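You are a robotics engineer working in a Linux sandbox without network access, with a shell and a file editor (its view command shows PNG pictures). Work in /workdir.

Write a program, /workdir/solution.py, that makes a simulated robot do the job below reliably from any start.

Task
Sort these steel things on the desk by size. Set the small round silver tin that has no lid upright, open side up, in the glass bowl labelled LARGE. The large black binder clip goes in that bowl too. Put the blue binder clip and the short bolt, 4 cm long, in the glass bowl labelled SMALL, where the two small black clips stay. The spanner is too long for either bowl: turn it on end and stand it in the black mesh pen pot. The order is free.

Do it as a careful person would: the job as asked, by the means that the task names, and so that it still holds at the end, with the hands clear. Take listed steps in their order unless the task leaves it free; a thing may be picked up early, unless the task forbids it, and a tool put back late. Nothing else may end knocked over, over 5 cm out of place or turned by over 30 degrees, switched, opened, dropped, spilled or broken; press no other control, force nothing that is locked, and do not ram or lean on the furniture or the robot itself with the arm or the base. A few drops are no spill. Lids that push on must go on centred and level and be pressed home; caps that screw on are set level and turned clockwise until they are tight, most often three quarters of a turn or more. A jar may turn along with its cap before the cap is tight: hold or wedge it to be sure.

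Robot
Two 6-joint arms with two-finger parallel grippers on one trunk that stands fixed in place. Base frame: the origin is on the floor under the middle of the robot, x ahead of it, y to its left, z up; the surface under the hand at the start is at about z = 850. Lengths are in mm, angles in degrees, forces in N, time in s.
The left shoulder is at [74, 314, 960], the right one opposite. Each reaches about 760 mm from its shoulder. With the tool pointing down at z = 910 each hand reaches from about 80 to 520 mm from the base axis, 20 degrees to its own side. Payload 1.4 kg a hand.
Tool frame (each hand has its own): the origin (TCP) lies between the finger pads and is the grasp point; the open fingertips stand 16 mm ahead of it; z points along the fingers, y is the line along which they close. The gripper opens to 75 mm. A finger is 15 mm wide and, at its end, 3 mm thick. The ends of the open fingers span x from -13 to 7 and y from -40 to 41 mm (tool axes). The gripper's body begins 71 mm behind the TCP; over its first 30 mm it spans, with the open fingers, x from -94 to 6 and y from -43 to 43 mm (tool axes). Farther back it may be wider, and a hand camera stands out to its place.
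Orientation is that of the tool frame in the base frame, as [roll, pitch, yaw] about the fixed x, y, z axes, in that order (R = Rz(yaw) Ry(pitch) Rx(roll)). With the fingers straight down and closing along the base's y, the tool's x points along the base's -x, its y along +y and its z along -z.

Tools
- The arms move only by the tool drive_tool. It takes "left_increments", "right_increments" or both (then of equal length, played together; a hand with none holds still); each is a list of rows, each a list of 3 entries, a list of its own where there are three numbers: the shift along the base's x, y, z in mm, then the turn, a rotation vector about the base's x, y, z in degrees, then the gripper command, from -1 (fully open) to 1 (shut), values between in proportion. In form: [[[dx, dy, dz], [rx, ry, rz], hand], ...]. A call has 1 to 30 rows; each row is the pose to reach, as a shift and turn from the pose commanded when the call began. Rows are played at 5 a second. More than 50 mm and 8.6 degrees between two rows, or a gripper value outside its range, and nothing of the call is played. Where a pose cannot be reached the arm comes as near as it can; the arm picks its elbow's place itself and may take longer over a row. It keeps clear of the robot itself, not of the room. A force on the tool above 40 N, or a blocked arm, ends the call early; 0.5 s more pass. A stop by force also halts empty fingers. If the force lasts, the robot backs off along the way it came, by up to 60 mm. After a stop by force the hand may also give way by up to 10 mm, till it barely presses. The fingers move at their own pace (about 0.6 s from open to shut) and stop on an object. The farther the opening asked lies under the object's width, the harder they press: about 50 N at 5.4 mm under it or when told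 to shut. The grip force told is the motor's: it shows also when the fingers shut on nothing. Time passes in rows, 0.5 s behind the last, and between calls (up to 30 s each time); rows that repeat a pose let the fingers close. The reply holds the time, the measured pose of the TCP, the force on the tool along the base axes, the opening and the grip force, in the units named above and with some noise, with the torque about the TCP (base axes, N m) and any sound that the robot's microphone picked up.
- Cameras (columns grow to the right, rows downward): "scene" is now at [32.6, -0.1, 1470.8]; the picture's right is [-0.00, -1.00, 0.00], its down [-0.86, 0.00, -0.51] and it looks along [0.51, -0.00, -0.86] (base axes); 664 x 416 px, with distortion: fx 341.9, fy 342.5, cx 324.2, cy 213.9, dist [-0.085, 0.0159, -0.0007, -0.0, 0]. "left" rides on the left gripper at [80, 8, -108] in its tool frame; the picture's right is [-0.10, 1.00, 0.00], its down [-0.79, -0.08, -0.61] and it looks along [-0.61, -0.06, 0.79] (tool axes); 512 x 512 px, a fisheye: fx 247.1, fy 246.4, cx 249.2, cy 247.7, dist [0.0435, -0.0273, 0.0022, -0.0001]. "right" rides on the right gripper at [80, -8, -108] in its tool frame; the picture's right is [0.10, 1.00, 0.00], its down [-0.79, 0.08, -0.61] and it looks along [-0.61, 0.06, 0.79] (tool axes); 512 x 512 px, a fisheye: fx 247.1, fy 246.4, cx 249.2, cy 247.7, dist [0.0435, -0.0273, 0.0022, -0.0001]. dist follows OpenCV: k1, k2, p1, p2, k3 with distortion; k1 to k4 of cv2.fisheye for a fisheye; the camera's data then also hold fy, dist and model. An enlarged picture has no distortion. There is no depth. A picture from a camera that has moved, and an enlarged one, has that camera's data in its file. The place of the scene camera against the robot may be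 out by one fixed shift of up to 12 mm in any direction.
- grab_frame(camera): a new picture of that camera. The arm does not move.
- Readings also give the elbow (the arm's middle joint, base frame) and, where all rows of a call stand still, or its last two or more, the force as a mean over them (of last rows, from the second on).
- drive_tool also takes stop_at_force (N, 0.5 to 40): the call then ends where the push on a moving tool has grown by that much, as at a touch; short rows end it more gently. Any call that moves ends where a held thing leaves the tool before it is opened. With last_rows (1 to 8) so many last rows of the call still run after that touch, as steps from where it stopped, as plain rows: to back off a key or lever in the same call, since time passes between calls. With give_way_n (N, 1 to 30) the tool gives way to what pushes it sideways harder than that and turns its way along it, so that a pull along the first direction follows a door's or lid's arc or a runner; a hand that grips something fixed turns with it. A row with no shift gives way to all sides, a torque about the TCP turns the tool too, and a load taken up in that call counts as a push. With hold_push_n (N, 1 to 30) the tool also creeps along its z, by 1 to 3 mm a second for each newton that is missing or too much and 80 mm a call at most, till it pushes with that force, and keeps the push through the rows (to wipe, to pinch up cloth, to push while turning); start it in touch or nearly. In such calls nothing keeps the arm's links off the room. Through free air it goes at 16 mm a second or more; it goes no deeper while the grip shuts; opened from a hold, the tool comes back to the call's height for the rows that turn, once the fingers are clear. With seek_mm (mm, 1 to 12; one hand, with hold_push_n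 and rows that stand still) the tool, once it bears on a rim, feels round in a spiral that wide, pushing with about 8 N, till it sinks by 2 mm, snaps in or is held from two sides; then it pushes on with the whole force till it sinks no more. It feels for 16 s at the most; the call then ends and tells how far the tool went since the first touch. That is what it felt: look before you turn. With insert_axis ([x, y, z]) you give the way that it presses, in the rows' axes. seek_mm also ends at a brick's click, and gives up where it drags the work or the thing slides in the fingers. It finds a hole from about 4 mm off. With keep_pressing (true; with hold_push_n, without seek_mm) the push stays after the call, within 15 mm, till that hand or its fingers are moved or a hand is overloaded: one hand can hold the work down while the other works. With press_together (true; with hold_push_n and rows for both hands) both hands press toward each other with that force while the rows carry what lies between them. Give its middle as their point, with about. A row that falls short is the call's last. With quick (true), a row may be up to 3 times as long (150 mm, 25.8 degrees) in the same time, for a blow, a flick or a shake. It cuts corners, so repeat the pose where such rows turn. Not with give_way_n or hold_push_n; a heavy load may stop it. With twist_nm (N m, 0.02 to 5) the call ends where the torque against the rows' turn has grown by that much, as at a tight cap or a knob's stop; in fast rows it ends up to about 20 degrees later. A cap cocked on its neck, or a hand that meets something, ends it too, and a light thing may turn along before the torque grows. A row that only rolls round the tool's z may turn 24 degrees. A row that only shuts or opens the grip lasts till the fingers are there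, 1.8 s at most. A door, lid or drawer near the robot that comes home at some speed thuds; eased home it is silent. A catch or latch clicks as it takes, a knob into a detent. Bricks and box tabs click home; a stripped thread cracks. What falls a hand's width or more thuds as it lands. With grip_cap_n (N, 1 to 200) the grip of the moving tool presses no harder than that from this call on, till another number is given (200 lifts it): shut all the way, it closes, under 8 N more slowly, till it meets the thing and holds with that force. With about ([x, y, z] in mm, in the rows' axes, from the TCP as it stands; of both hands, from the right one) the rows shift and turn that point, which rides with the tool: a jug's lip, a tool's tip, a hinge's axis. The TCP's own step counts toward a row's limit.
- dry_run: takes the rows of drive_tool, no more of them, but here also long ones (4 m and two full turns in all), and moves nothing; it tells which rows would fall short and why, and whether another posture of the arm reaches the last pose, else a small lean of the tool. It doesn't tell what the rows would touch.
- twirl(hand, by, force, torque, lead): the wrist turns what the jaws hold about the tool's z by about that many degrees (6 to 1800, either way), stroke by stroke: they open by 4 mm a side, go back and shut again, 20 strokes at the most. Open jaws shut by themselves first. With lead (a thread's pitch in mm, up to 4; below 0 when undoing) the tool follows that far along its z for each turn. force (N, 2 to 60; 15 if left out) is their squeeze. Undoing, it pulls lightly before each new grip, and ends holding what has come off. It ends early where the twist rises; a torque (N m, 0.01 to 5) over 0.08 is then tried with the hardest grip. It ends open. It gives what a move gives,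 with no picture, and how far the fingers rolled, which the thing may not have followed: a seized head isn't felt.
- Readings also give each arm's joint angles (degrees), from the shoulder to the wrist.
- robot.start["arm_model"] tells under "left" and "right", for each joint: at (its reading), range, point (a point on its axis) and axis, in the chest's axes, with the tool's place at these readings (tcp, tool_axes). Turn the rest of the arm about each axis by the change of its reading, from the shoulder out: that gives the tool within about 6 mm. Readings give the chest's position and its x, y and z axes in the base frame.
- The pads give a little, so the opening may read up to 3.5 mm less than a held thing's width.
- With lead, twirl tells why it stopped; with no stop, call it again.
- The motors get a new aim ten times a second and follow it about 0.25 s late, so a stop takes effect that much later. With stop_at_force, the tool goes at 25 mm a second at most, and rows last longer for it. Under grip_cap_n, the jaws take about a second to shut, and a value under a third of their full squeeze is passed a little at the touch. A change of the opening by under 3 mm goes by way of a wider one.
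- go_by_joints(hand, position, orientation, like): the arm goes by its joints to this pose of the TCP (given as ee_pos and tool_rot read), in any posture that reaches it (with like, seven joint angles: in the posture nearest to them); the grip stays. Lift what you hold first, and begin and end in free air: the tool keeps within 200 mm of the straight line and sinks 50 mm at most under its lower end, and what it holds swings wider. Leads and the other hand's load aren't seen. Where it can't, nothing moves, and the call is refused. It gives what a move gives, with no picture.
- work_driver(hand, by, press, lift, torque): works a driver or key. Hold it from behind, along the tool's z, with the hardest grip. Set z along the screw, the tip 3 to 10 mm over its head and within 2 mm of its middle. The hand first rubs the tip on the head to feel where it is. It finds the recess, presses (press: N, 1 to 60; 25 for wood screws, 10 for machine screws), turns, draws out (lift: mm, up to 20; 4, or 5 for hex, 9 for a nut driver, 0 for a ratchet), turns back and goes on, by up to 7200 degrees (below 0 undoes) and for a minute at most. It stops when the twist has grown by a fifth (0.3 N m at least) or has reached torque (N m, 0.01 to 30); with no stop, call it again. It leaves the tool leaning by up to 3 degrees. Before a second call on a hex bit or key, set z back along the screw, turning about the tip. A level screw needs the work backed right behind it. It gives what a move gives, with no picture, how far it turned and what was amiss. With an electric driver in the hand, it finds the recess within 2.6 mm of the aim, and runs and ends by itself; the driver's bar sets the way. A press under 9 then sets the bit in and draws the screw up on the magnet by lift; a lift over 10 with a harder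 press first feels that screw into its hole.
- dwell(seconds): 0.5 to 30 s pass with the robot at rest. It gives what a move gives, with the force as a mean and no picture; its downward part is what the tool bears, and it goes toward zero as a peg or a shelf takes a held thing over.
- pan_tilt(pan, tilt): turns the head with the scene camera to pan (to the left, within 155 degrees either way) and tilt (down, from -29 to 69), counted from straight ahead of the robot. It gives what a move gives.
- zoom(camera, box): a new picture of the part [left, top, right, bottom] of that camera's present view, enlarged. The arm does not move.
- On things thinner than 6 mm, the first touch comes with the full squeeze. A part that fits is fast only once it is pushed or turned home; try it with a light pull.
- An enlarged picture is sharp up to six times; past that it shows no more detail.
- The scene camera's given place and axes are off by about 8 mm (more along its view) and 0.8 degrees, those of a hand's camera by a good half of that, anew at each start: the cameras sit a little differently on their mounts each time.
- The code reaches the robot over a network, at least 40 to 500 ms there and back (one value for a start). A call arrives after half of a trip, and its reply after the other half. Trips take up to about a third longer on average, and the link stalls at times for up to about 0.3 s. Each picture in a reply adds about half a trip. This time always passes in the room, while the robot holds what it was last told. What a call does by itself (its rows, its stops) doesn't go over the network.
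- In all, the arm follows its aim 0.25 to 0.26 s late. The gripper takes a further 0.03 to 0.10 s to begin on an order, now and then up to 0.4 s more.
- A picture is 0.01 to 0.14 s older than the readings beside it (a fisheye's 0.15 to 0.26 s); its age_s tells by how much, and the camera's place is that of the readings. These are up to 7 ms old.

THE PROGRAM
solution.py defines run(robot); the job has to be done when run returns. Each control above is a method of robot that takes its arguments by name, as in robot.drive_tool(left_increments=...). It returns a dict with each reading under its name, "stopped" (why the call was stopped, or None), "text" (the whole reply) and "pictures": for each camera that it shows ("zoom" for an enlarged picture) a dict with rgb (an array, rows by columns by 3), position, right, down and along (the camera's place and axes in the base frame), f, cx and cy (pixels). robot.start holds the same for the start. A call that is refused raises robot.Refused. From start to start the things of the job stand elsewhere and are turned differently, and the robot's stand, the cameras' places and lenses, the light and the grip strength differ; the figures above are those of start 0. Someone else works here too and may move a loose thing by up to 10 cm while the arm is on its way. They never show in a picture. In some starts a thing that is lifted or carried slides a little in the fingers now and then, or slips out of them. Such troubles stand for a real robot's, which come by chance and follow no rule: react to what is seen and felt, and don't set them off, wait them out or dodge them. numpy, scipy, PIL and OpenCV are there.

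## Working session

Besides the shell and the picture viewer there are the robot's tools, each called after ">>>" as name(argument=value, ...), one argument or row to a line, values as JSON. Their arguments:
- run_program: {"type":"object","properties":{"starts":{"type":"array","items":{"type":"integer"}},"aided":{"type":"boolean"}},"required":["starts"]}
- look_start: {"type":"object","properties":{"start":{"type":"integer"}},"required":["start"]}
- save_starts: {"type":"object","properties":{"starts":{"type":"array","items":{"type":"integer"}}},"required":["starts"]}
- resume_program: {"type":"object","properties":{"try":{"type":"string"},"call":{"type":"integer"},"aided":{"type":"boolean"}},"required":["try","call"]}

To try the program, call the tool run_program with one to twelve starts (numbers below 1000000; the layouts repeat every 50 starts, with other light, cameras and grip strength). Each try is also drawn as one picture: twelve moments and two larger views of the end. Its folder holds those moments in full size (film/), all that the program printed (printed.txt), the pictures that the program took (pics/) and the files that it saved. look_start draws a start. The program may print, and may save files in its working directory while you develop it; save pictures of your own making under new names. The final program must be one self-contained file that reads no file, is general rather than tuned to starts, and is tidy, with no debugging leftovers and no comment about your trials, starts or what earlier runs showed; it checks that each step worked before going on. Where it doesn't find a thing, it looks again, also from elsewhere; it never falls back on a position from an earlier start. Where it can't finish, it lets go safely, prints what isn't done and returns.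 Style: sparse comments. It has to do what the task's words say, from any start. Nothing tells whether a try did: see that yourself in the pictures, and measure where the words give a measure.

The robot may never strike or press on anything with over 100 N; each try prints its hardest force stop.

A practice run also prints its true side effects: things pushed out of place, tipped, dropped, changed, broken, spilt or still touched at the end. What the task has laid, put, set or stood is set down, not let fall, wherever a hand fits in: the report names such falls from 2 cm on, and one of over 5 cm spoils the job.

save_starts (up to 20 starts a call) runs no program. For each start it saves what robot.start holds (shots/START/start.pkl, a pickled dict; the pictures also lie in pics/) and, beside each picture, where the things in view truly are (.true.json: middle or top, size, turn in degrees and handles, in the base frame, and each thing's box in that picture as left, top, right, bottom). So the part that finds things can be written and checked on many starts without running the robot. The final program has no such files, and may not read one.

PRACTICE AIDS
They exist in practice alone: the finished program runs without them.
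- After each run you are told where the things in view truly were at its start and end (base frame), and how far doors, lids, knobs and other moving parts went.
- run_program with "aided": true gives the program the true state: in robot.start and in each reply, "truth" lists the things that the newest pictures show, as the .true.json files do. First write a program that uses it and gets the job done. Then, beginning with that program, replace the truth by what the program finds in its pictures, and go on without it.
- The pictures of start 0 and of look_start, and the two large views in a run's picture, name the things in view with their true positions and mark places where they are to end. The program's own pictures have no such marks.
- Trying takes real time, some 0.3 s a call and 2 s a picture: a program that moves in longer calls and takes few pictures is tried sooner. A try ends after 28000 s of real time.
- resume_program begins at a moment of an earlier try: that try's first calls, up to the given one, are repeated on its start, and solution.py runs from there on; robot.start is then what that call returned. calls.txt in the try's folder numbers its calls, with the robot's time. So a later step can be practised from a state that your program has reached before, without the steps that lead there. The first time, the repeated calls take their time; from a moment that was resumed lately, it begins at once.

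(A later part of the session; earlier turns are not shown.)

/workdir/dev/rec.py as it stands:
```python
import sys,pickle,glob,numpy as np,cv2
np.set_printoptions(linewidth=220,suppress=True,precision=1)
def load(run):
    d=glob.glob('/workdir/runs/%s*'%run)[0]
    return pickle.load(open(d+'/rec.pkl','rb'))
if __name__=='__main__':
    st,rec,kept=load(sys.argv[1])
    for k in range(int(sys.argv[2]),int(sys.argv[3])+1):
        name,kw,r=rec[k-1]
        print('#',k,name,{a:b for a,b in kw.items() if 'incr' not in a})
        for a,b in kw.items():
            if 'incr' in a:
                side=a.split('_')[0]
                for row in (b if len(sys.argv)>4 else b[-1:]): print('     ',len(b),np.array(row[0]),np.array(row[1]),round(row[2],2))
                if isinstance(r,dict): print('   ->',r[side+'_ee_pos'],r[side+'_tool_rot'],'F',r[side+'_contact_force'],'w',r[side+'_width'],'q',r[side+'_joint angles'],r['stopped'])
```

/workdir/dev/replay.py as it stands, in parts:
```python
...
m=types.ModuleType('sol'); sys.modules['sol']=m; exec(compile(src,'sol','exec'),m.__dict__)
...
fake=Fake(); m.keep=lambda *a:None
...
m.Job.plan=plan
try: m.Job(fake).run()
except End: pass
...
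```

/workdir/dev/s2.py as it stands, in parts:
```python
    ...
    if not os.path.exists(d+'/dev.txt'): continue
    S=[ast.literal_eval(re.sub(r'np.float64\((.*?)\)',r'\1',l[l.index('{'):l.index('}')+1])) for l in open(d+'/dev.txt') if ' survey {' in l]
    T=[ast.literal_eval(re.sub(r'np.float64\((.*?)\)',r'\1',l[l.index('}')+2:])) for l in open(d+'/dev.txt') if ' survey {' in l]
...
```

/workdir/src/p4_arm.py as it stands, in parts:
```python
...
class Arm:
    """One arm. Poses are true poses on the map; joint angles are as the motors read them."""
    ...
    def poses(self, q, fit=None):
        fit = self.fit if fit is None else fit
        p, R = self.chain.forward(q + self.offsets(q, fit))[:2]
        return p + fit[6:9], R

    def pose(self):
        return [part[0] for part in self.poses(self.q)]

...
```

>>> run_program(
  starts=[104,105,108,109,110,112],
  aided=true,
)

```text
start 104: the program ran to its end; ended at 687 s after 494 calls; force stops 0; side effects: none; picture: runs/016_start104/film.png
truly, at the start (base frame, mm): silver disc tin middle [481.0, 268.0, 859.0], turned -160.0 degrees; LARGE bowl top [650.0, 170.0, 856.0], turned -90.0 degrees; large binder clip middle [564.0, 190.0, 857.0], turned -117.0 degrees; glass bowl middle [650.0, 170.0, 878.0], turned -90.0 degrees; blue binder clip middle [501.0, -128.0, 854.0], turned 2.0 degrees; glass bowl middle [660.0, -234.0, 878.0], turned 179.0 degrees; small bolt middle [463.0, -77.0, 856.0], turned 67.0 degrees; spanner middle [520.0, 20.0, 854.0], turned -90.0 degrees; pen pot middle [634.0, 23.0, 899.0], turned 44.0 degrees; blue binder clip jaw middle [501.0, -128.0, 856.0], turned to -0.0 degrees (shut 0.0, open 38.0); blue binder clip lever middle [500.0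, -111.0, 855.0], turned to -0.0 degrees (shut 0.0, open 160.0); foam screen wiper middle [780.0, -470.0, 865.0]; usb stick middle [750.0, -550.0, 854.0], turned -65.0 degrees; large binder clip jaw middle [565.0, 189.0, 860.0], turned to -0.0 degrees (shut 0.0, open 38.0); pick-up magnet middle [740.0, 420.0, 872.0], turned -90.0 degrees
truly, at the end (base frame, mm): silver disc tin middle [641.0, 170.0, 865.0], turned -176.0 degrees; large binder clip middle [669.0, 164.0, 867.0], turned -99.0 degrees; glass bowl middle [653.0, 169.0, 878.0], turned -90.0 degrees; glass bowl middle [660.0, -234.0, 878.0], turned 179.0 degrees; spanner middle [620.0, 13.0, 927.0], turned 36.0 degrees; pen pot middle [634.0, 23.0, 899.0], turned 44.0 degrees
truly, parts that move: blue binder clip jaw turns from 0 (shut) to 38 (open) degrees: -0 at the start, -0 to -0 on the way, -0 at the end; blue binder clip lever turns from 0 (shut) to 160 (open) degrees: -0 at the start, -0 to -0 on the way, -0 at the end; large binder clip jaw turns from 0 (shut) to 38 (open) degrees: -0 at the start, -0 to -0 on the way, -0 at the end; large binder clip lever turns from 0 (shut) to 160 (open) degrees: -0 at the start, -0 to -0 on the way, -0 at the end; large binder clip lever turns from 0 (shut) to 160 (open) degrees: -0 at the start, -0 to -0 on the way, -0 at the end; blue binder clip lever turns from 0 (shut) to 160 (open) degrees: -0 at the start, -0 to -0 on the way, -0 at the end; blue binder clip lever turns from 0 (shut) to 160 (open) degrees: -0 at the start, -0 to -0 on the way, -0 at the end; kitchen scale tare button slides from 0 (shut) to 2 (open) mm: -0 at the start, -0 to -0 on the way, -0 at the end
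DROP large clip way 0.41 [579. 174. 983.]
  landed [([592.0, 167.0, 857.0], 176)] 0.0
Looking again: dropped on purpose.
DROP blue clip way 0.30 [ 541. -166.  974.]
  landed [([560.0, -145.0, 854.0], 3)] 0.0
Looking again: dropped on purpose.
DROP bolt way 0.23 [ 491. -107.  980.]
  landed [([500.0, -75.0, 859.0], 61)] 0.0
Looking again: dropped on purpose.

start 105: the program ran to its end; ended at 670 s after 519 calls; force stops 0; side effects: none; picture: runs/016_start105/film.png
truly, at the start (base frame, mm): silver disc tin middle [459.0, 295.0, 859.0], turned 178.0 degrees; LARGE bowl top [534.0, 82.0, 856.0], turned -86.0 degrees; large binder clip middle [423.0, 163.0, 857.0], turned -135.0 degrees; glass bowl middle [534.0, 82.0, 878.0], turned -86.0 degrees; blue binder clip middle [476.0, -283.0, 854.0], turned 21.0 degrees; glass bowl middle [524.0, -163.0, 878.0], turned -125.0 degrees; small bolt middle [396.0, -222.0, 856.0], turned -79.0 degrees; spanner middle [398.0, -6.0, 854.0], turned -98.0 degrees; pen pot middle [560.0, -30.0, 899.0], turned -90.0 degrees; blue binder clip jaw middle [476.0, -282.0, 856.0], turned to -0.0 degrees (shut 0.0, open 38.0); blue binder clip lever middle [470.0, -267.0, 855.0], turned to -0.0 degrees (shut 0.0, open 160.0); blue binder clip lever middle [470.0, -267.0, 852.0], turned to -0.0 degrees (shut 0.0, open 160.0); small binder clip jaw middle [532.0, -186.0, 867.0], turned to -0.0 degrees (shut 0.0, open 38.0); kitchen scale tare button middle [664.0, 445.0, 869.0], slid to -0.0 (shut 0.0, open 2.0); pick-up magnet middle [640.0, 370.0, 872.0], turned -90.0 degrees; foam screen wiper middle [680.0, -520.0, 865.0]
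truly, at the end (base frame, mm): silver disc tin middle [547.0, 82.0, 865.0], turned 148.0 degrees; LARGE bowl top [535.0, 82.0, 856.0], turned -86.0 degrees; large binder clip middle [518.0, 75.0, 867.0], turned -89.0 degrees; glass bowl middle [535.0, 82.0, 878.0], turned -86.0 degrees; blue binder clip middle [549.0, -151.0, 860.0], turned 103.0 degrees; glass bowl middle [528.0, -156.0, 878.0], turned -127.0 degrees; small bolt middle [527.0, -137.0, 861.0], turned 12.0 degrees; spanner middle [544.0, -37.0, 926.0], turned 23.0 degrees; pen pot middle [560.0, -30.0, 899.0], turned -90.0 degrees; pick-up magnet middle [640.0, 370.0, 872.0], turned -90.0 degrees; kitchen scale tare button middle [664.0, 445.0, 869.0], slid to -0.0 (shut 0.0, open 2.0); usb stick middle [650.0, -600.0, 854.0], turned -65.0 degrees; foam screen wiper middle [680.0, -520.0, 865.0]; cell tester middle [669.0, 675.0, 862.0], turned -90.0 degrees; cell tester test button middle [690.0, 644.0, 876.0], slid to -0.0 (shut 0.0, open 5.0); small binder clip lever middle [519.0, -170.0, 867.0], turned to -0.0 degrees (shut 0.0, open 160.0)
truly, parts that move: blue binder clip jaw turns from 0 (shut) to 38 (open) degrees: -0 at the start, -0 to -0 on the way, -0 at the end; blue binder clip lever turns from 0 (shut) to 160 (open) degrees: -0 at the start, -0 to -0 on the way, -0 at the end; blue binder clip lever turns from 0 (shut) to 160 (open) degrees: -0 at the start, -0 to -0 on the way, -0 at the end; small binder clip jaw turns from 0 (shut) to 38 (open) degrees: -0 at the start, -0 to -0 on the way, -0 at the end; kitchen scale tare button slides from 0 (shut) to 2 (open) mm: -0 at the start, -0 to -0 on the way, -0 at the end; large binder clip jaw turns from 0 (shut) to 38 (open) degrees: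 -0 at the start, -0 to -0 on the way, -0 at the end; large binder clip lever turns from 0 (shut) to 160 (open) degrees: -0 at the start, -0 to -0 on the way, -0 at the end; large binder clip lever turns from 0 (shut) to 160 (open) degrees: -0 at the start, -0 to -0 on the way, -0 at the end
Looking again: the tin is not where it was.
DROP large clip way 0.33 [424. 145. 981.]
  landed [([454.0, 127.0, 857.0], 4)] 0.0
Looking again: dropped on purpose.
DROP blue clip way 0.26 [ 477. -253.  967.]
  landed [([491.0, -249.0, 854.0], 3)] 0.0
Looking again: dropped on purpose.
DROP bolt way 0.32 [ 409. -172.  985.]
  landed [([438.0, -190.0, 856.0], 60)] 0.0
Looking again: dropped on purpose.

start 108: the program ran to its end; ended at 860 s after 516 calls; force stops 0; side effects: none; picture: runs/016_start108/film.png
truly, at the start (base frame, mm): silver disc tin middle [595.0, 430.0, 859.0], turned 136.0 degrees; LARGE bowl top [600.0, 262.0, 856.0], turned -44.0 degrees; large binder clip middle [467.0, 344.0, 857.0], turned 52.0 degrees; glass bowl middle [600.0, 262.0, 878.0], turned -44.0 degrees; blue binder clip middle [565.0, -78.0, 854.0], turned -102.0 degrees; glass bowl middle [643.0, -197.0, 878.0], turned -15.0 degrees; small bolt middle [597.0, -63.0, 856.0], turned 94.0 degrees; spanner middle [443.0, 50.0, 854.0], turned 65.0 degrees; pen pot middle [588.0, 43.0, 899.0], turned 164.0 degrees; blue binder clip jaw middle [565.0, -78.0, 856.0], turned to -0.0 degrees (shut 0.0, open 38.0); blue binder clip lever middle [582.0, -82.0, 855.0], turned to 0.0 degrees (shut 0.0, open 160.0); large binder clip lever middle [445.0, 362.0, 857.0], turned to -0.0 degrees (shut 0.0, open 160.0); large binder clip lever middle [445.0, 362.0, 852.0],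 turned to -0.0 degrees (shut 0.0, open 160.0); large binder clip jaw middle [466.0, 345.0, 860.0], turned to -0.0 degrees (shut 0.0, open 38.0); foam screen wiper middle [730.0, -420.0, 865.0]; usb stick middle [700.0, -500.0, 854.0], turned -65.0 degrees
truly, at the end (base frame, mm): silver disc tin middle [612.0, 260.0, 865.0], turned 160.0 degrees; LARGE bowl top [600.0, 262.0, 856.0], turned -44.0 degrees; glass bowl middle [600.0, 262.0, 878.0], turned -44.0 degrees; glass bowl middle [651.0, -199.0, 878.0], turned -17.0 degrees; small bolt middle [663.0, -214.0, 862.0], turned 37.0 degrees; spanner middle [595.0, 27.0, 927.0], turned -61.0 degrees; pen pot middle [588.0, 43.0, 899.0], turned 163.0 degrees; large binder clip jaw middle [587.0, 278.0, 871.0], turned to -0.0 degrees (shut 0.0, open 38.0); large binder clip lever middle [605.0, 266.0, 888.0], turned to -0.0 degrees (shut 0.0, open 160.0); pick-up magnet middle [690.0, 470.0, 872.0], turned -90.0 degrees; usb stick middle [700.0, -500.0, 854.0], turned -65.0 degrees; kitchen scale tare button middle [714.0, 545.0, 869.0], slid to -0.0 (shut 0.0, open 2.0)
truly, parts that move: blue binder clip jaw turns from 0 (shut) to 38 (open) degrees: -0 at the start, -0 to -0 on the way, -0 at the end; blue binder clip lever turns from 0 (shut) to 160 (open) degrees: 0 at the start, 0 to 0 on the way, -0 at the end; large binder clip lever turns from 0 (shut) to 160 (open) degrees: -0 at the start, -0 to -0 on the way, -0 at the end; large binder clip lever turns from 0 (shut) to 160 (open) degrees: -0 at the start, -0 to -0 on the way, -0 at the end; large binder clip jaw turns from 0 (shut) to 38 (open) degrees: -0 at the start, -0 to -0 on the way, -0 at the end; kitchen scale tare button slides from 0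 (shut) to 2 (open) mm: -0 at the start, -0 to -0 on the way, -0 at the end; small binder clip jaw turns from 0 (shut) to 38 (open) degrees: -0 at the start, -0 to -0 on the way, -0 at the end; small binder clip jaw turns from 0 (shut) to 38 (open) degrees: -0 at the start, -0 to -0 on the way, -0 at the end
DROP large clip way 0.31 [469. 314. 990.]
  landed [([504.0, 314.0, 857.0], 4)] 0.0
Looking again: dropped on purpose.
DROP blue clip lift [542. -79. 927.]
  landed [([550.0, -60.0, 854.0], 3)] 0.0
Looking again: dropped on purpose.
DROP bolt way 0.28 [594. -98. 988.]
  landed [([621.0, -91.0, 856.0], 0)] 0.0
Looking again: dropped on purpose.

start 109: the program ran to its end; ended at 683 s after 477 calls; force stops 0; side effects: none; picture: runs/016_start109/film.png
truly, at the start (base frame, mm): silver disc tin middle [411.0, 240.0, 859.0], turned -85.0 degrees; LARGE bowl top [550.0, 155.0, 856.0], turned 141.0 degrees; large binder clip middle [375.0, 22.0, 857.0], turned -114.0 degrees; glass bowl middle [550.0, 155.0, 878.0], turned 141.0 degrees; blue binder clip middle [415.0, -333.0, 854.0], turned -115.0 degrees; glass bowl middle [535.0, -181.0, 878.0], turned 80.0 degrees; small bolt middle [434.0, -174.0, 856.0], turned -140.0 degrees; spanner middle [438.0, -14.0, 854.0], turned -95.0 degrees; pen pot middle [566.0, -49.0, 899.0], turned -179.0 degrees; blue binder clip jaw middle [415.0, -334.0, 856.0], turned to -0.0 degrees (shut 0.0, open 38.0); blue binder clip lever middle [431.0, -341.0, 855.0], turned to -0.0 degrees (shut 0.0, open 160.0); small binder clip jaw middle [537.0, -176.0, 862.0], turned to -0.0 degrees (shut 0.0, open 38.0); large binder clip jaw middle [376.0, 22.0, 860.0], turned to -0.0 degrees (shut 0.0,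 open 38.0); large binder clip lever middle [401.0, 10.0, 857.0], turned to -0.0 degrees (shut 0.0, open 160.0); large binder clip lever middle [401.0, 10.0, 852.0], turned to -0.0 degrees (shut 0.0, open 160.0); pick-up magnet middle [640.0, 370.0, 872.0], turned -90.0 degrees
truly, at the end (base frame, mm): silver disc tin middle [555.0, 166.0, 865.0], turned 45.0 degrees; LARGE bowl top [550.0, 155.0, 856.0], turned 141.0 degrees; large binder clip middle [542.0, 134.0, 867.0], turned -22.0 degrees; glass bowl middle [550.0, 155.0, 878.0], turned 141.0 degrees; blue binder clip middle [558.0, -178.0, 861.0], turned -164.0 degrees; glass bowl middle [537.0, -183.0, 878.0], turned 82.0 degrees; small bolt middle [531.0, -188.0, 862.0], turned 138.0 degrees; spanner middle [561.0, -66.0, 927.0], turned 85.0 degrees; pen pot middle [566.0, -49.0, 899.0], turned -179.0 degrees; pick-up magnet middle [640.0, 370.0, 872.0], turned -90.0 degrees; usb stick middle [650.0, -600.0, 854.0], turned -65.0 degrees; kitchen scale tare button middle [664.0, 445.0, 869.0], slid to -0.0 (shut 0.0, open 2.0); foam screen wiper middle [680.0, -520.0, 865.0]
truly, parts that move: blue binder clip jaw turns from 0 (shut) to 38 (open) degrees: -0 at the start, -0 to -0 on the way, -0 at the end; blue binder clip lever turns from 0 (shut) to 160 (open) degrees: -0 at the start, -0 to -0 on the way, -0 at the end; small binder clip jaw turns from 0 (shut) to 38 (open) degrees: -0 at the start, -0 to -0 on the way, -0 at the end; large binder clip jaw turns from 0 (shut) to 38 (open) degrees: -0 at the start, -0 to -0 on the way, -0 at the end; large binder clip lever turns from 0 (shut) to 160 (open) degrees: -0 at the start, -0 to -0 on the way, -0 at the end; large binder clip lever turns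 from 0 (shut) to 160 (open) degrees: -0 at the start, -0 to -0 on the way, -0 at the end; kitchen scale tare button slides from 0 (shut) to 2 (open) mm: -0 at the start, -0 to -0 on the way, -0 at the end; cell tester spring contact slides from 0 (shut) to 1 (open) mm: -0 at the start, -0 to -0 on the way, -0 at the end
DROP large clip way 0.19 [390.  37. 983.]
  landed [([382.0, 24.0, 857.0], 4)] 0.0
Looking again: dropped on purpose.
DROP blue clip way 0.34 [ 441. -301.  974.]
  landed [([469.0, -321.0, 854.0], 3)] 0.3
Looking again: dropped on purpose.
DROP bolt way 0.38 [ 448. -180.  990.]
  landed [([437.0, -194.0, 856.0], 60)] 0.0
Looking again: dropped on purpose.

start 110: the program ran to its end; ended at 929 s after 619 calls; force stops 0; side effects: clip was dropped, not set down; blue binder clip was let fall 9 cm into its place; picture: runs/016_start110/film.png
truly, at the start (base frame, mm): silver disc tin middle [471.0, 260.0, 859.0], turned 175.0 degrees; large binder clip middle [422.0, 36.0, 857.0], turned -165.0 degrees; glass bowl middle [621.0, 245.0, 878.0], turned 175.0 degrees; blue binder clip middle [445.0, -384.0, 854.0], turned -141.0 degrees; glass bowl middle [580.0, -247.0, 878.0], turned 97.0 degrees; small bolt middle [441.0, -292.0, 856.0], turned 106.0 degrees; spanner middle [460.0, -135.0, 854.0], turned 89.0 degrees; pen pot middle [539.0, 65.0, 899.0], turned 88.0 degrees; blue binder clip jaw middle [445.0, -385.0, 856.0], turned to -0.0 degrees (shut 0.0, open 38.0); small binder clip jaw middle [580.0, -242.0, 862.0], turned to -0.0 degrees (shut 0.0, open 38.0); large binder clip jaw middle [422.0, 35.0, 860.0], turned to -0.0 degrees (shut 0.0, open 38.0); large binder clip lever middle [429.0, 9.0, 857.0],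 turned to -0.0 degrees (shut 0.0, open 160.0); large binder clip lever middle [429.0, 9.0, 852.0], turned to -0.0 degrees (shut 0.0, open 160.0); pick-up magnet middle [690.0, 370.0, 872.0], turned -90.0 degrees; foam screen wiper middle [730.0, -520.0, 865.0]; usb stick middle [700.0, -600.0, 854.0], turned -65.0 degrees
truly, at the end (base frame, mm): silver disc tin middle [633.0, 247.0, 865.0], turned 154.0 degrees; LARGE bowl top [621.0, 245.0, 856.0], turned 175.0 degrees; large binder clip middle [603.0, 248.0, 867.0], turned -84.0 degrees; glass bowl middle [621.0, 245.0, 878.0], turned 175.0 degrees; blue binder clip middle [519.0, -371.0, 854.0], turned -88.0 degrees; glass bowl middle [591.0, -254.0, 878.0], turned 114.0 degrees; small bolt middle [595.0, -260.0, 860.0], turned 164.0 degrees; spanner middle [545.0, 48.0, 926.0], turned 99.0 degrees; pen pot middle [540.0, 65.0, 899.0], turned 88.0 degrees; blue binder clip jaw middle [519.0, -371.0, 856.0], turned to -0.0 degrees (shut 0.0, open 38.0)
truly, parts that move: blue binder clip jaw turns from 0 (shut) to 38 (open) degrees: -0 at the start, -0 to -0 on the way, -0 at the end; small binder clip jaw turns from 0 (shut) to 38 (open) degrees: -0 at the start, -0 to -0 on the way, -0 at the end; large binder clip jaw turns from 0 (shut) to 38 (open) degrees: -0 at the start, -0 to -0 on the way, -0 at the end; large binder clip lever turns from 0 (shut) to 160 (open) degrees: -0 at the start, -0 to -0 on the way, -0 at the end; large binder clip lever turns from 0 (shut) to 160 (open) degrees: -0 at the start, -0 to -0 on the way, -0 at the end; blue binder clip lever turns from 0 (shut) to 160 (open) degrees: -0 at the start, -0 to -0 on the way, -0 at the end; blue binder clip lever turns from 0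 (shut) to 160 (open) degrees: -0 at the start, -0 to -0 on the way, -0 at the end; small binder clip lever turns from 0 (shut) to 160 (open) degrees: -0 at the start, -0 to -0 on the way, -0 at the end
DROP large clip way 0.25 [ 460.   59. 1003.]
  landed [([469.0, 65.0, 857.0], 4)] 0.0
Looking again: dropped on purpose.
DROP blue clip way 0.48 [ 515. -345.  969.]
  landed [([519.0, -371.0, 854.0], 3)] 0.0
Looking again: dropped on purpose.
Looking again: the right arm stopped: right hand out of reach, approached as far as the arm can.
Looking again: row 1 steps farther than a row can; nothing moved.
Looking again: row 1 steps farther than a row can; nothing moved.
Looking again: row 1 steps farther than a row can; nothing moved.
Looking again: row 1 steps farther than a row can; nothing moved.
Looking again: the right arm stopped: stopped in row 3 (right hand): the arm was blocked (hand on something outside); the commanded pose is now the measured one.
DROP bolt lift [ 493. -297.  909.]
  landed [([495.0, -297.0, 855.0], 60)] 0.0
Looking again: dropped on purpose.
Looking again: the right arm stopped: right hand out of reach, approached as far as the arm can.
Not done: the blue clip has not been seen in its place.

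start 112: the program ran to its end; ended at 719 s after 505 calls; force stops 0; side effects: large binder clip was let fall 3 cm into its place; picture: runs/016_start112/film.png
truly, at the start (base frame, mm): silver disc tin middle [444.0, 324.0, 859.0], turned 157.0 degrees; LARGE bowl top [576.0, 231.0, 856.0], turned 14.0 degrees; large binder clip middle [451.0, 229.0, 857.0], turned -146.0 degrees; glass bowl middle [576.0, 231.0, 878.0], turned 14.0 degrees; glass bowl middle [659.0, -263.0, 878.0], turned 125.0 degrees; small bolt middle [497.0, -256.0, 856.0], turned -166.0 degrees; spanner middle [418.0, 40.0, 854.0], turned 92.0 degrees; pen pot middle [515.0, 23.0, 899.0], turned 71.0 degrees; large binder clip jaw middle [452.0, 228.0, 860.0], turned to -0.0 degrees (shut 0.0, open 38.0); foam screen wiper middle [730.0, -470.0, 865.0]; large binder clip lever middle [467.0, 205.0, 857.0], turned to -0.0 degrees (shut 0.0, open 160.0); usb stick middle [700.0, -550.0, 854.0], turned -65.0 degrees; pick-up magnet middle [690.0, 420.0, 872.0], turned -90.0 degrees; kitchen scale tare button middle [714.0, 495.0, 869.0], slid to -0.0 (shut 0.0, open 2.0); cell tester middle [719.0, 725.0, 862.0], turned -90.0 degrees; cell tester test button middle [740.0, 694.0, 876.0], slid to -0.0 (shut 0.0, open 5.0)
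truly, at the end (base frame, mm): silver disc tin middle [582.0, 222.0, 865.0], turned 103.0 degrees; LARGE bowl top [576.0, 231.0, 856.0], turned 14.0 degrees; glass bowl middle [576.0, 231.0, 878.0], turned 14.0 degrees; glass bowl middle [660.0, -263.0, 878.0], turned 124.0 degrees; small bolt middle [660.0, -275.0, 862.0], turned -170.0 degrees; spanner middle [508.0, 7.0, 926.0], turned 62.0 degrees; pen pot middle [515.0, 23.0, 899.0], turned 72.0 degrees; large binder clip jaw middle [564.0, 248.0, 871.0], turned to -0.0 degrees (shut 0.0, open 38.0)
truly, parts that move: large binder clip jaw turns from 0 (shut) to 38 (open) degrees: -0 at the start, -0 to -0 on the way, -0 at the end; large binder clip lever turns from 0 (shut) to 160 (open) degrees: -0 at the start, -0 to -0 on the way, -0 at the end; kitchen scale tare button slides from 0 (shut) to 2 (open) mm: -0 at the start, -0 to -0 on the way, -0 at the end; cell tester test button slides from 0 (shut) to 5 (open) mm: -0 at the start, -0 to -0 on the way, -0 at the end; blue binder clip jaw turns from 0 (shut) to 38 (open) degrees: -0 at the start, -0 to -0 on the way, -0 at the end; large binder clip lever turns from 0 (shut) to 160 (open) degrees: -0 at the start, -0 to -0 on the way, -0 at the end; large binder clip lever turns from 0 (shut) to 160 (open) degrees: -0 at the start, -0 to -0 on the way, -0 at the end; blue binder clip lever turns from 0 (shut) to 160 (open) degrees: -0 at the start, -0 to -0 on the way, -0 at the end
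DROP large clip way 0.41 [501. 220. 986.]
  landed [([501.0, 215.0, 857.0], 4)] 0.0
Looking again: dropped on purpose.
DROP blue clip way 0.31 [ 586. -341.  969.]
  landed [([592.0, -313.0, 854.0], 177)] 0.0
Looking again: dropped on purpose.
DROP bolt way 0.43 [ 565. -280.  972.]
  landed [([552.0, -288.0, 856.0], 60)] 0.0
Looking again: dropped on purpose.
```

```bash
cd /workdir; grep -v "lower \|refit\|rest \|search \|  vessel\| look " runs/016_start110/dev.txt | sed 's/np.float64//g' | cut -c1-230 | sed -n '18,75p'
```

```text
#123  survey {'left': [625.0, 243.0], 'right': [583.0, -248.0], 'pot': [541.0, 63.0]} {'large clip': ([425.0, 35.0], -75, 0.79), 'blue clip': ([447.0, -385.0], -52, 0.7), 'spanner': ([462.0, -135.0], 88, 0.7), 'bolt': ([442.0, -29
#123  pick large clip left c4 ypr(-75 -0 0) o60 -> c59 ypr(-0 22 -10) o38 gap4 [ 17.1  -1.5   1.1 -20.3  -8.4]
#132    seen [ 0. -2.] 0.0 0.54 1.0
#132    near spanner 0.38 0.38
#146    down 1.0 [-0.6  0.2  1. ] [ 0.2  0.2 -0. ]
#147    width 31.5
#150 !! DROP large clip way 0.25 [ 460.   59. 1003.]
#154 !!   landed [([469.0, 65.0, 857.0], 4)] 0.0
#154 !! Looking again: dropped on purpose.
#167  survey {'left': [625.0, 243.0], 'right': [583.0, -248.0], 'pot': [541.0, 63.0]} {'large clip': ([472.0, 64.0], -69, 0.78), 'blue clip': ([447.0, -384.0], -52, 0.71), 'spanner': ([462.0, -135.0], 88, 0.7), 'bolt': ([442.0, -2
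#167  pick large clip left c60 ypr(-69 40 10) o45 -> c84 ypr(-0 22 0) o38 gap7 [ 30.2   2.5   1.5 -22.    0. ]
#175    seen [ 0.  -2.5] -0.7 0.82 1.0
#175    near spanner 0.41 1.0
#191    down 1.5 [-0.2 -0.4  1.5] [-0.  -0.1 -0. ]
#192    width 31.4
#201    rim left [ 0.5 -0.8] 1.0 0.76
#207    set c84 ypr(-0 22 0) o38 gap7 [ 30.2   2.5   1.5 -22.    0. ] -1.5 [-0.4  0.2 -1.5] [0.  0.1 0.2] 31.4
#217    rim left [-1.   0.1] 0.94 1.0
#217    inspect left 0.34 937.0
#217    sign large clip 1359.5
#225  survey {'left': [625.0, 243.0], 'right': [583.0, -248.0], 'pot': [541.0, 63.0]} {'blue clip': ([447.0, -385.0], -52, 0.71), 'spanner': ([462.0, -135.0], 88, 0.69), 'bolt': ([442.0, -292.0], 108, 0.54)}
#225  pick blue clip right c3 ypr(-52 -10 0) o47 -> c10 ypr(-20 32 0) o25 gap9 [ 3.2  9.9  9.9 20.3 -8.4]
#234    seen [-0.5 -1. ] 0.0 0.72 1.0
#234    near bolt 0.5 1.0
#246    down 0.3 [-0.1 -0.4  0.3] [-0.1 -0.1 -0. ]
#247    width 18.6
#250 !! DROP blue clip way 0.48 [ 515. -345.  969.]
#254 !!   landed [([519.0, -371.0, 854.0], 3)] 0.0
#254 !! Looking again: dropped on purpose.
#260 !! Looking again: the right arm stopped: right hand out of reach, approached as far as the arm can.
#272  survey {'left': [625.0, 243.0], 'right': [583.0, -248.0], 'pot': [541.0, 63.0]} {'blue clip': ([520.0, -371.0], 1, 0.62), 'spanner': ([462.0, -135.0], 88, 0.7), 'bolt': ([442.0, -291.0], 108, 0.54)}
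#272  pick blue clip right c2 ypr(1 -0 0) o47 -> c19 ypr(-20 42 0) o25 gap8 [ 9.5  9.9  9.9 20.3 -8.4]
#281    seen [ 0. -2.] 0.0 0.59 1.0
#281    near bolt 0.49 1.0
#291 !! Looking again: row 1 steps farther than a row can; nothing moved.
#305  survey {'left': [625.0, 243.0], 'right': [583.0, -248.0], 'pot': [541.0, 63.0]} {'blue clip': ([520.0, -371.0], 1, 0.63), 'spanner': ([462.0, -135.0], 88, 0.7), 'bolt': ([442.0, -292.0], 108, 0.54)}
#305  pick blue clip right c2 ypr(1 -0 0) o47 -> c19 ypr(-20 42 0) o25 gap8 [ 9.5  9.9  9.9 20.3 -8.4]
#314    seen [ 0. -2.] 1.2 0.58 1.0
#314    near bolt 0.5 1.0
#323 !! Looking again: row 1 steps farther than a row can; nothing moved.
#337  survey {'left': [625.0, 243.0], 'right': [583.0, -248.0], 'pot': [541.0, 63.0]} {'blue clip': ([520.0, -371.0], 1, 0.62), 'spanner': ([462.0, -135.0], 88, 0.7), 'bolt': ([442.0, -292.0], 108, 0.54)}
#337  pick blue clip right c2 ypr(1 -0 0) o47 -> c19 ypr(-20 42 0) o25 gap8 [ 9.5  9.9  9.9 20.3 -8.4]
#346    seen [ 0. -2.] 1.2 0.6 1.0
#346    near bolt 0.49 1.0
#355 !! Looking again: row 1 steps farther than a row can; nothing moved.
#369  survey {'left': [625.0, 243.0], 'right': [583.0, -248.0], 'pot': [541.0, 63.0]} {'blue clip': ([520.0, -371.0], 1, 0.62), 'spanner': ([462.0, -135.0], 88, 0.7), 'bolt': ([442.0, -291.0], 108, 0.54)}
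#369  pick blue clip right c2 ypr(1 -0 0) o47 -> c19 ypr(-20 42 0) o25 gap8 [ 9.5  9.9  9.9 20.3 -8.4]
#378    seen [ 0.  -1.5] 0.0 0.58 1.0
#378    near bolt 0.5 1.0
#387 !! Looking again: row 1 steps farther than a row can; nothing moved.
#401  survey {'left': [625.0, 243.0], 'right': [583.0, -248.0], 'pot': [541.0, 63.0]} {'blue clip': ([520.0, -371.0], 1, 0.62), 'spanner': ([462.0, -135.0], 88, 0.7), 'bolt': ([442.0, -292.0], 108, 0.53)}
#401  pick blue clip right c2 ypr(1 -0 0) o47 -> c19 ypr(-20 42 0) o25 gap8 [ 9.5  9.9  9.9 20.3 -8.4]
#410    seen [ 0.5 -1.5] 0.0 0.6 1.0
#410    near bolt 0.5 1.0
#419 !! Looking again: the right arm stopped: stopped in row 3 (right hand): the arm was blocked (hand on something outside); the commanded pose is now the measured one.
#433  survey {'left': [625.0, 243.0], 'right': [583.0, -248.0], 'pot': [541.0, 63.0]} {'blue clip': ([520.0, -371.0], 1, 0.63), 'spanner': ([462.0, -135.0], 88, 0.7), 'bolt': ([442.0, -292.0], 108, 0.53)}
#433  pick bolt right c1 ypr(-72 8 0) o35 -> c11 ypr(-40 32 -10) o13 gap9 [  2.5   8.3   8.3   0.  -22. ]
#441    seen [ 1.5 -0.5] -3.0 0.52 1.0
```

```bash
cd /workdir; python3 dev/rec.py 016_start110 258 260 | cut -c1-260; echo ...; python3 dev/rec.py 016_start110 287 291 | cut -c1-260; echo ...;  python3 dev/rec.py 016_start110 417 421 all | cut -c1-260; grep "^#28[2-9]\|^#29[01]\|^#41[1-9]" runs/016_start110/dev.txt | cut -c1-160; grep -n "out of reach" runs/016_start110/dev.txt; grep -c "out of reach" runs/0*/printed.txt | grep -v ":0"
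```

```text
# 258 drive_tool {}
      5 [-0.5 -0.3 14. ] [0.  0.3 0.1] 1.0
   -> [512.7, -345.0, 1003.8] [176.1, 15.6, 143.5] F [-7.2, 0.7, -3.3] w 0.0 q [-6.7, 39.9, 0.0, 44.4, 80.2, 94.2, 28.6] None
# 259 drive_tool {}
      6 [-1.3 -0.2 31.4] [-0.  -2.5 -0.3] 1.0
   -> [530.8, -347.6, 1037.4] [172.5, 21.3, 142.3] F [-4.7, 0.0, -4.0] w 0.0 q [-6.9, 41.6, 0.0, 34.2, 82.0, 94.1, 28.6] None
# 260 drive_tool {}
      1 [0. 0. 0.] [0. 0. 0.] -1.0
   -> [534.9, -348.1, 1037.8] [172.1, 22.0, 142.2] F [-1.2, 0.0, -0.7] w 75.0 q [-6.8, 41.8, 0.0, 34.0, 81.3, 94.2, 28.6] None
...
# 287 drive_tool {}
      3 [16.4 -2.2 -0.7] [-0.5 -3.7  0.5] -0.26
   -> [497.8, -371.2, 864.0] [-179.2, -0.2, -178.3] F [-3.2, 1.1, 13.5] w 46.7 q [-8.0, 54.5, 0.0, 51.4, 74.2, 90.8, -9.6] None
# 288 drive_tool {}
      3 [14.4 -2.3 -0.8] [-0.5 -3.2  0.4] -0.26
   -> [500.2, -372.0, 863.9] [-179.0, 0.5, -178.0] F [0.4, 1.6, 15.4] w 46.7 q [-8.0, 54.3, 0.0, 51.7, 73.4, 90.9, -10.0] None
# 289 drive_tool {}
      2 [10.7 -1.4 -3. ] [-0.2 -2.3  0.2] -0.26
   -> [505.6, -373.3, 863.1] [-178.7, 1.7, -177.8] F [-18.2, 2.6, 14.3] w 46.8 q [-8.0, 54.5, 0.0, 51.3, 72.3, 91.0, -10.2] None
# 290 drive_tool {}
      2 [ 6.6 -0.2 -2.7] [ 0.1 -1.4  0. ] -0.26
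   -> [507.4, -374.0, 862.9] [-178.7, 2.0, -177.6] F [-14.5, 3.6, 16.3] w 46.9 q [-8.1, 54.6, 0.0, 51.0, 72.1, 90.9, -10.4] None
# 291 drive_tool {}
      1 [-119.8   15.5   17.1] [ 2.1 21.1 -2.2] -0.26
...
# 417 drive_tool {}
      3 [ 4.4 -0.6 -0.5] [-0.1 -1.   0.1] -0.26
      3 [12.1 -1.6 -1.3] [-0.4 -2.7  0.3] -0.26
      3 [16.4 -2.2 -1.7] [-0.5 -3.7  0.4] -0.26
   -> [495.1, -370.4, 862.7] [-179.3, -0.8, -178.4] F [-11.7, 3.3, 16.1] w 46.8 q [-7.9, 54.5, 0.0, 51.7, 74.4, 90.8, -9.5] None
# 418 drive_tool {}
      3 [ 3.8 -0.6 -0.8] [-0.1 -0.8  0.2] -0.26
      3 [10.4 -1.8 -2.1] [-0.3 -2.3  0.4] -0.26
      3 [14.2 -2.4 -2.7] [-0.5 -3.1  0.6] -0.26
   -> [495.8, -370.6, 861.9] [-179.3, -0.7, -178.4] F [-12.8, 3.4, 18.4] w 46.7 q [-7.9, 54.6, 0.0, 51.7, 74.3, 90.8, -9.6] None
# 419 drive_tool {}
      3 [ 3.7 -0.6 -0.3] [-0.1 -0.8  0.2] -0.26
      3 [10.2 -1.6 -0.8] [-0.4 -2.3  0.4] -0.26
      3 [13.9 -2.2 -1. ] [-0.5 -3.1  0.6] -0.26
   -> [475.9, -367.5, 866.9] [-179.7, -5.4, -179.1] F [1.3, 0.4, 1.4] w 47.1 q [-7.9, 54.4, 0.0, 51.9, 78.9, 91.1, -8.7] stopped in row 3 (right hand): the arm was blocked (hand on something outside); the commanded pose is now the measured one
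# 420 dwell {'seconds': 0.5}
# 421 drive_tool {}
      1 [-0.2  0.   6. ] [0. 0. 0.] -0.26
   -> [492.2, -370.5, 868.0] [-179.1, -1.4, -178.7] F [-1.3, 1.2, -0.9] w 47.1 q [-7.9, 54.3, 0.0, 51.1, 75.9, 91.1, -9.2] None
#287           lower 2.0 0.2 21.6 [-18.7   2.9  -2.4] [ 0.5  4.3 -0.4]
#288           lower 2.0 0.3 23.5 [-16.4   2.1  -2.7] [ 0.3  3.6 -0.1]
#289           lower 2.0 1.2 25.2 [-11.1   0.8  -4. ] [0.  2.4 0.1]
#290           lower 1.2 0.3 27.9 [-9.4  0.2 -4.3] [0.1 2.1 0.3]
#291 !! Looking again: row 1 steps farther than a row can; nothing moved.
#416           lower 2.0 0.5 29.0 [-22.4   3.2  -2.9] [ 0.6  5.1 -0.4]
#417           lower 2.0 0.5 32.8 [-22.    3.4  -3.3] [ 0.5  4.9 -0.6]
#418           lower 1.7 0.8 35.4 [-21.3   3.2  -4.2] [ 0.5  4.8 -0.6]
#419 !! Looking again: the right arm stopped: stopped in row 3 (right hand): the arm was blocked (hand on something outside); the commanded pose is now the meas
225:#260 !! Looking again: the right arm stopped: right hand out of reach, approached as far as the arm can.
417:#537 !! Looking again: the right arm stopped: right hand out of reach, approached as far as the arm can.
runs/016_start110/printed.txt:2
```

```bash
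cd /workdir; python3 dev/rec.py 016_start110 279 287 | cut -c1-200; grep "^#28[1-7]" runs/016_start110/dev.txt | cut -c1-200;  python3 - <<'EOF'
import sys; sys.path.insert(0,'/workdir/dev')
from rec import load
st,rec,kept=load('016_start110')
for k in (259,260,537): print(rec[k-1][2]['text'][:700]); print([a for a in rec[k-1][2] if 'reach' in a], rec[k-1][1])
EOF
```

```text
# 279 drive_tool {}
      8 [ -2.6  -0.1 -54.4] [ 1.3  6.4 -2.4] -0.26
   -> [495.7, -368.5, 895.4] [-178.7, 2.0, -177.7] F [-1.0, 0.0, -2.0] w 47.0 q [-7.6, 50.4, 0.0, 51.5, 76.0, 91.0, -9.9] None
# 280 dwell {'seconds': 0.5}
# 281 grab_frame {'camera': 'right'}
# 282 drive_tool {}
      7 [ -8.8  -1.4 -39.1] [ 1.   5.4 -0.2] -0.26
   -> [490.3, -370.6, 865.8] [-179.7, -1.7, -178.2] F [-7.1, 0.9, 1.4] w 47.0 q [-8.1, 54.2, 0.0, 51.7, 75.7, 90.6, -9.9] None
# 283 drive_tool {}
      5 [15.6 -1.9 -8.4] [-0.6 -3.3  0.3] -0.26
   -> [492.7, -370.5, 865.5] [-179.6, -1.6, -178.3] F [1.2, 0.0, 6.2] w 46.9 q [-8.0, 54.9, 0.0, 50.6, 76.0, 90.7, -9.7] None
# 284 drive_tool {}
      5 [19.  -2.9 -2.3] [-0.7 -4.5  0.4] -0.26
   -> [493.3, -370.5, 865.1] [-179.4, -1.4, -178.5] F [1.2, 0.8, 6.2] w 46.9 q [-8.0, 54.7, 0.0, 51.0, 75.6, 90.9, -9.4] None
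# 285 drive_tool {}
      3 [17.8 -2.8 -1.7] [-0.5 -4.1  0.6] -0.26
   -> [493.9, -370.9, 864.6] [-179.4, -1.1, -178.5] F [-2.3, 1.1, 8.9] w 46.8 q [-8.0, 54.5, 0.0, 51.3, 75.1, 90.7, -9.5] None
# 286 drive_tool {}
      3 [15.7 -2.2 -2.4] [-0.5 -3.5  0.6] -0.26
   -> [496.3, -371.3, 864.1] [-179.3, -0.6, -178.4] F [-14.3, 2.8, 8.0] w 46.8 q [-8.0, 54.6, 0.0, 51.2, 74.6, 90.8, -9.6] None
# 287 drive_tool {}
      3 [16.4 -2.2 -0.7] [-0.5 -3.7  0.5] -0.26
   -> [497.8, -371.2, 864.0] [-179.2, -0.2, -178.3] F [-3.2, 1.1, 13.5] w 46.7 q [-8.0, 54.5, 0.0, 51.4, 74.2, 90.8, -9.6] None
#281    look right 0.87 [0.1 0.6 0.3] [-0.2  0.1  0.1]
#281          refit 10 33 [-0.3  0.2 -1.5  3.6 -0.7  0.5 17.9 -1.4  0.8 -0.6  0.7  3.7  0.1 -0.5 -0.   0.1  0.2  0.4  1.4]
#281          rest [-0.4  0.5  0.6]
#281    seen [ 0. -2.] 0.0 0.59 1.0
#281    near bolt 0.49 1.0
#287           lower 2.0 0.2 21.6 [-18.7   2.9  -2.4] [ 0.5  4.3 -0.4]
clock: 401.8
left_ee_pos: [264.7, 518.0, 1016.2]
left_tool_rot: [179.9, 15.7, -136.3]
left_contact_force: [1.8, 0.0, 1.2]
left_torque: [0.0, 0.05, 0.08]
left_width: 75.0
left_grasp_force: 0.0
left_joint angles: [-46.7, 1.5, 0.0, 94.2, 68.7, 89.3, -3.0]
left_elbow: [78.3, 319.0, 1224.1]
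right_ee_pos: [530.8, -347.6, 1037.4]
right_tool_rot: [172.5, 21.3, 142.3]
right_contact_force: [-4.7, 0.0, -4.0]
right_torque: [-0.08, -0.54, -0.02]
right_width: 0.0
right_grasp_force: 20.9
right_joint angles: [-6.9, 41.6, 0.0, 34.2, 82.0, 94.1, 28.6]
right_elbow: [254.0, -323.1, 1157.1]
right joints allow a turn about the tool's z of: [90.0, -10.0]
chest position: [-0.0, -0.1, 959.9]
chest axes: [[1.0, 0.0, 
[] {'right_increments': [[[-0.8534127583881173, -0.21608855662191218, 2.2044428391750444], [0.11437467014297248, -0.4881041534879664, -0.30953780172133627], 1.0], [[-0.8585322930042594, -0.2560790632215344, 5.997378313087211], [0.125967169315986, -0.5982839399829597, -0.35023435315880996], 1.0], [[-0.9168013046602255, -0.2488384058401607, 11.305673948594176], [0.12095511126852423, -0.6709541673316162, -0.3514559875229918], 1.0], [[-1.1923203024896338, -0.21600030105264523, 17.108863530324584], [0.10704873571445253, -0.8564575372367612, -0.3516010550025054], 1.0], [[-1.1952842290494345, -0.2169815496545766, 26.238139534480297], [0.024395213732429588, -1.906579210574523, -0.34254562446886083], 1.0], [[-1.3269544358369103, -0.20206688273520967, 31.42888637384567], [-0.02314803341062615, -2.5066202422998067, -0.3370402771373021], 1.0]]}
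clock: 404.4
left_ee_pos: [264.7, 518.0, 1016.2]
left_tool_rot: [179.9, 15.7, -136.3]
left_contact_force: [1.1, 1.9, 1.4]
left_mean force: [1.24, 0.81, 0.58]
left_torque: [0.02, 0.04, 0.04]
left_width: 75.0
left_grasp_force: 0.1
left_joint angles: [-46.7, 1.5, 0.0, 94.2, 68.7, 89.3, -3.0]
left_elbow: [78.3, 319.0, 1224.1]
right_ee_pos: [534.9, -348.1, 1037.8]
right_tool_rot: [172.1, 22.0, 142.2]
right_contact_force: [-1.2, 0.0, -0.7]
right_mean force: [-1.62, 0.3, -0.79]
right_torque: [-0.01, 0.0, -0.04]
right_width: 75.0
right_grasp_force: 0.1
right_joint angles: [-6.8, 41.8, 0.0, 34.0, 81.3, 94.2, 28.6]
right_elbow: [254.0, -323.1, 1157.1]
right hand out of reach, approached as far as the 
['right hand out of reach, approached as far as the arm can'] {'right_increments': [[[0.0, 0.0, 0.0], [0.0, 0.0, 0.0], -1.0]]}
clock: 816.1
left_ee_pos: [264.4, 517.8, 1017.1]
left_tool_rot: [180.0, 15.9, -136.4]
left_contact_force: [0.2, 0.4, 0.8]
left_torque: [0.03, -0.03, 0.0]
left_width: 75.0
left_grasp_force: 0.1
left_joint angles: [-46.8, 1.2, 0.0, 94.3, 68.6, 89.1, -3.1]
left_elbow: [76.9, 318.9, 1224.1]
right_ee_pos: [651.0, -258.0, 1007.5]
right_tool_rot: [145.3, 29.6, 83.1]
right_contact_force: [-6.0, -1.6, -1.4]
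right_torque: [0.06, -0.04, -0.03]
right_width: 75.0
right_grasp_force: 0.1
right_joint angles: [9.4, 56.5, 0.0, 22.5, 69.9, 123.3, 87.4]
right_elbow: [297.3, -260.9, 1106.0]
right hand out of reach, approached as far as the arm can: row 5 (row 5: the arm can't take that pose from this posture; sh
['right hand out of reach, approached as far as the arm can'] {'right_increments': [[[2.9271455593701603, -0.3369301633107682, -1.3163423325433996], [-0.49696257769650154, 0.06650177496077267, -0.20104095763333066], -1.0], [[7.861057035691033, -0.9234149411237524, -3.7618766445588108], [-1.3686795417523252, 0.18026366887270528, -0.5499008110247724], -1.0], [[14.482205384963208, -1.7581827897826372, -7.558852188482319], [-2.6184224113796315, 0.336924685832646, -1.041753061221165], -1.0], [[20.58481298544666, -2.5953271304841223, -11.696956867735594], [-3.873297811096626, 0.4865759985710368, -1.5259668586880837], -1.0], [[22.231035753597098, -2.880790150056498, -5.316599767328626], [-4.254345033862447, 0.27261210234595057, -1.5941558870793997], -1.0], [[22.170264585826317, -2.886950645626598, 5.244264198407791], [-4.237851728245675, -0.19835727119789137, -1.4775016762714352], -1.0], [[21.893718841742157, -2.9219110562510764, 16.06235795596092], [-4.20819702271778, -1.2082665939412502, -1.2308340239423037], -1.0], [[21.661532516286684, -2.951974323867802, 23.826869757120107], [-4.187249998842419, -2.089065371866736, -1.01826766972673], -1.0]]}
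```

```bash
cd /workdir; rm dev/states/015_start10[245]_{1,2}[0-9][0-9]_*; sed -i 's|^try: m.Job(fake).run()|if os.environ.get("HOOK"): m.Job.plan=_plan; exec(open(os.environ["HOOK"]).read())\ntry: m.Job(fake).run()|' dev/replay.py; cat > /tmp/h1.py <<'EOF'
np=m.np; _play=m.Arm.play
def play(self,path,**k):
    if 254<fake.n<266 or 274<fake.n<286: print(fake.n+1,'aim',self.aim.round(1),'q',self.q.round(1),'to',np.atleast_2d(path)[-1].round(1),'pose',self.pose()[0].round(1),'aimpose',self.poses(self.aim)[0][0].round(1))
    return _play(self,path,**k)
m.Arm.play=play
EOF
HOOK=/tmp/h1.py python3 dev/replay.py 016_start110 290 | grep -v "DROP\|landed"
```

```text
Looking again: dropped on purpose.
Looking again: dropped on purpose.
256 aim [-6.6 37.7 55.7 71.6 94.4 28.5] q [-6.8 37.6 55.6 71.5 94.2 28.6] to [-6.6 38.  53.7 73.2 94.4 28.5] pose [ 516.  -344.8  967.6] aimpose [ 515.5 -344.1  966.7]
257 aim [-6.6 38.  53.7 73.2 94.4 28.5] q [-6.8 37.6 54.6 72.7 94.2 28.6] to [-6.6 39.1 49.6 76.1 94.4 28.5] pose [ 514.2 -344.5  972. ] aimpose [ 515.4 -344.1  972.7]
258 aim [-6.6 39.1 49.6 76.1 94.4 28.5] q [-6.7 38.7 49.6 76.2 94.3 28.7] to [-6.7 41.  43.  81.  94.4 28.3] pose [ 516.4 -344.5  985.5] aimpose [ 517.  -344.4  982.7]
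259 aim [-6.7 41.  43.  81.  94.4 28.3] q [-6.8 40.  44.1 80.3 94.2 28.6] to [-6.8 41.7 34.4 86.5 94.2 28.6] pose [ 515.6 -344.8  999.1] aimpose [ 516.6 -344.6  996.7]
260 aim [-6.8 41.7 34.4 86.5 94.2 28.6] q [-6.8 41.4 34.6 81.9 94.2 28.6] to [-6.8 41.7 34.4 86.5 94.2 28.6] pose [ 533.9 -347.6 1030.7] aimpose [ 515.5 -344.8 1027.7]
Looking again: the right arm stopped: right hand out of reach, approached as far as the arm can.
262 aim [-6.8 41.8 34.  81.2 94.2 28.6] q [-6.8 41.8 34.  81.2 94.2 28.6] to [-6.8 41.8 32.5 82.1 94.2 28.6] pose [ 538.  -348.1 1030.8] aimpose [ 538.  -348.1 1030.8]
263 aim [-6.8 41.8 32.5 82.1 94.2 28.6] q [-6.9 32.4 50.2 74.6 94.1 28.6] to [-6.8 50.8 14.9 89.4 94.3 28.6] pose [ 515.6 -345.4 1030. ] aimpose [ 537.8 -348.1 1036.8]
264 aim [-6.8 50.8 28.6 87.5 94.3 28.6] q [-6.7 38.4 50.4 77.2 94.3 28.7] to [-6.9 48.7 29.6 79.7 94.2 28.5] pose [ 509.7 -343.8  984. ] aimpose [ 532.  -347.1  982.2]
265 aim [-6.9 48.7 29.6 79.7 94.2 28.5] q [-6.8 38.1 50.9 69.9 94.2 28.7] to [-7.  35.3 32.6 79.1 93.8 29. ] pose [ 538.  -347.8  986.1] aimpose [ 561.  -351.6  996.9]
266 aim [-7.  35.3 32.6 79.1 93.8 29. ] q [-6.7 25.7 50.6 71.7 93.9 29. ] to [-46.9  -1.1  96.   66.1  90.2  -2.5] pose [ 515.5 -343.2 1080.5] aimpose [ 537.7 -347.8 1090.6]
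279 aim [ -7.4  54.8  28.6  87.5  91.  -11.6] q [ -7.3  42.3  51.   76.8  91.1 -11.8] to [-7.7 61.7 27.  87.1 90.8 -9.5] pose [ 501.7 -367.6  954.7] aimpose [ 524.1 -371.2  953.1]
282 aim [-7.7 61.7 28.6 87.1 90.8 -9.5] q [-7.6 50.2 51.6 75.9 90.9 -9.9] to [-8.1 66.8 18.7 89.8 90.5 -9.7] pose [ 498.1 -367.6  894.7] aimpose [ 521.8 -371.2  900.2]
283 aim [-8.1 66.8 28.6 87.5 90.5 -9.7] q [-8.1 54.2 51.8 75.6 90.6 -9.9] to [-8.1 67.5 26.1 83.5 90.6 -9.9] pose [ 492.8 -369.5  865.9] aimpose [ 513.1 -372.5  862.5]
284 aim [-8.1 67.5 28.6 83.5 90.6 -9.9] q [-8.  54.8 50.6 76.  90.7 -9.7] to [ -8.   67.4  27.4  79.   90.6 -10.3] pose [ 495.1 -369.4  865.5] aimpose [ 528.2 -374.4  853. ]
285 aim [ -8.   67.4  28.6  79.   90.6 -10.3] q [-8.  54.7 50.9 75.7 90.8 -9.5] to [ -8.1  67.5  27.2  74.7  90.4 -10.9] pose [ 495.7 -369.4  865.1] aimpose [ 546.6 -377.3  849.2]
286 aim [ -8.1  67.5  28.6  74.7  90.4 -10.9] q [-8.  54.5 51.3 75.1 90.8 -9.5] to [ -8.   67.8  26.9  70.9  90.3 -11.5] pose [ 496.3 -369.8  864.5] aimpose [ 563.9 -380.2  846. ]
replayed 290
```

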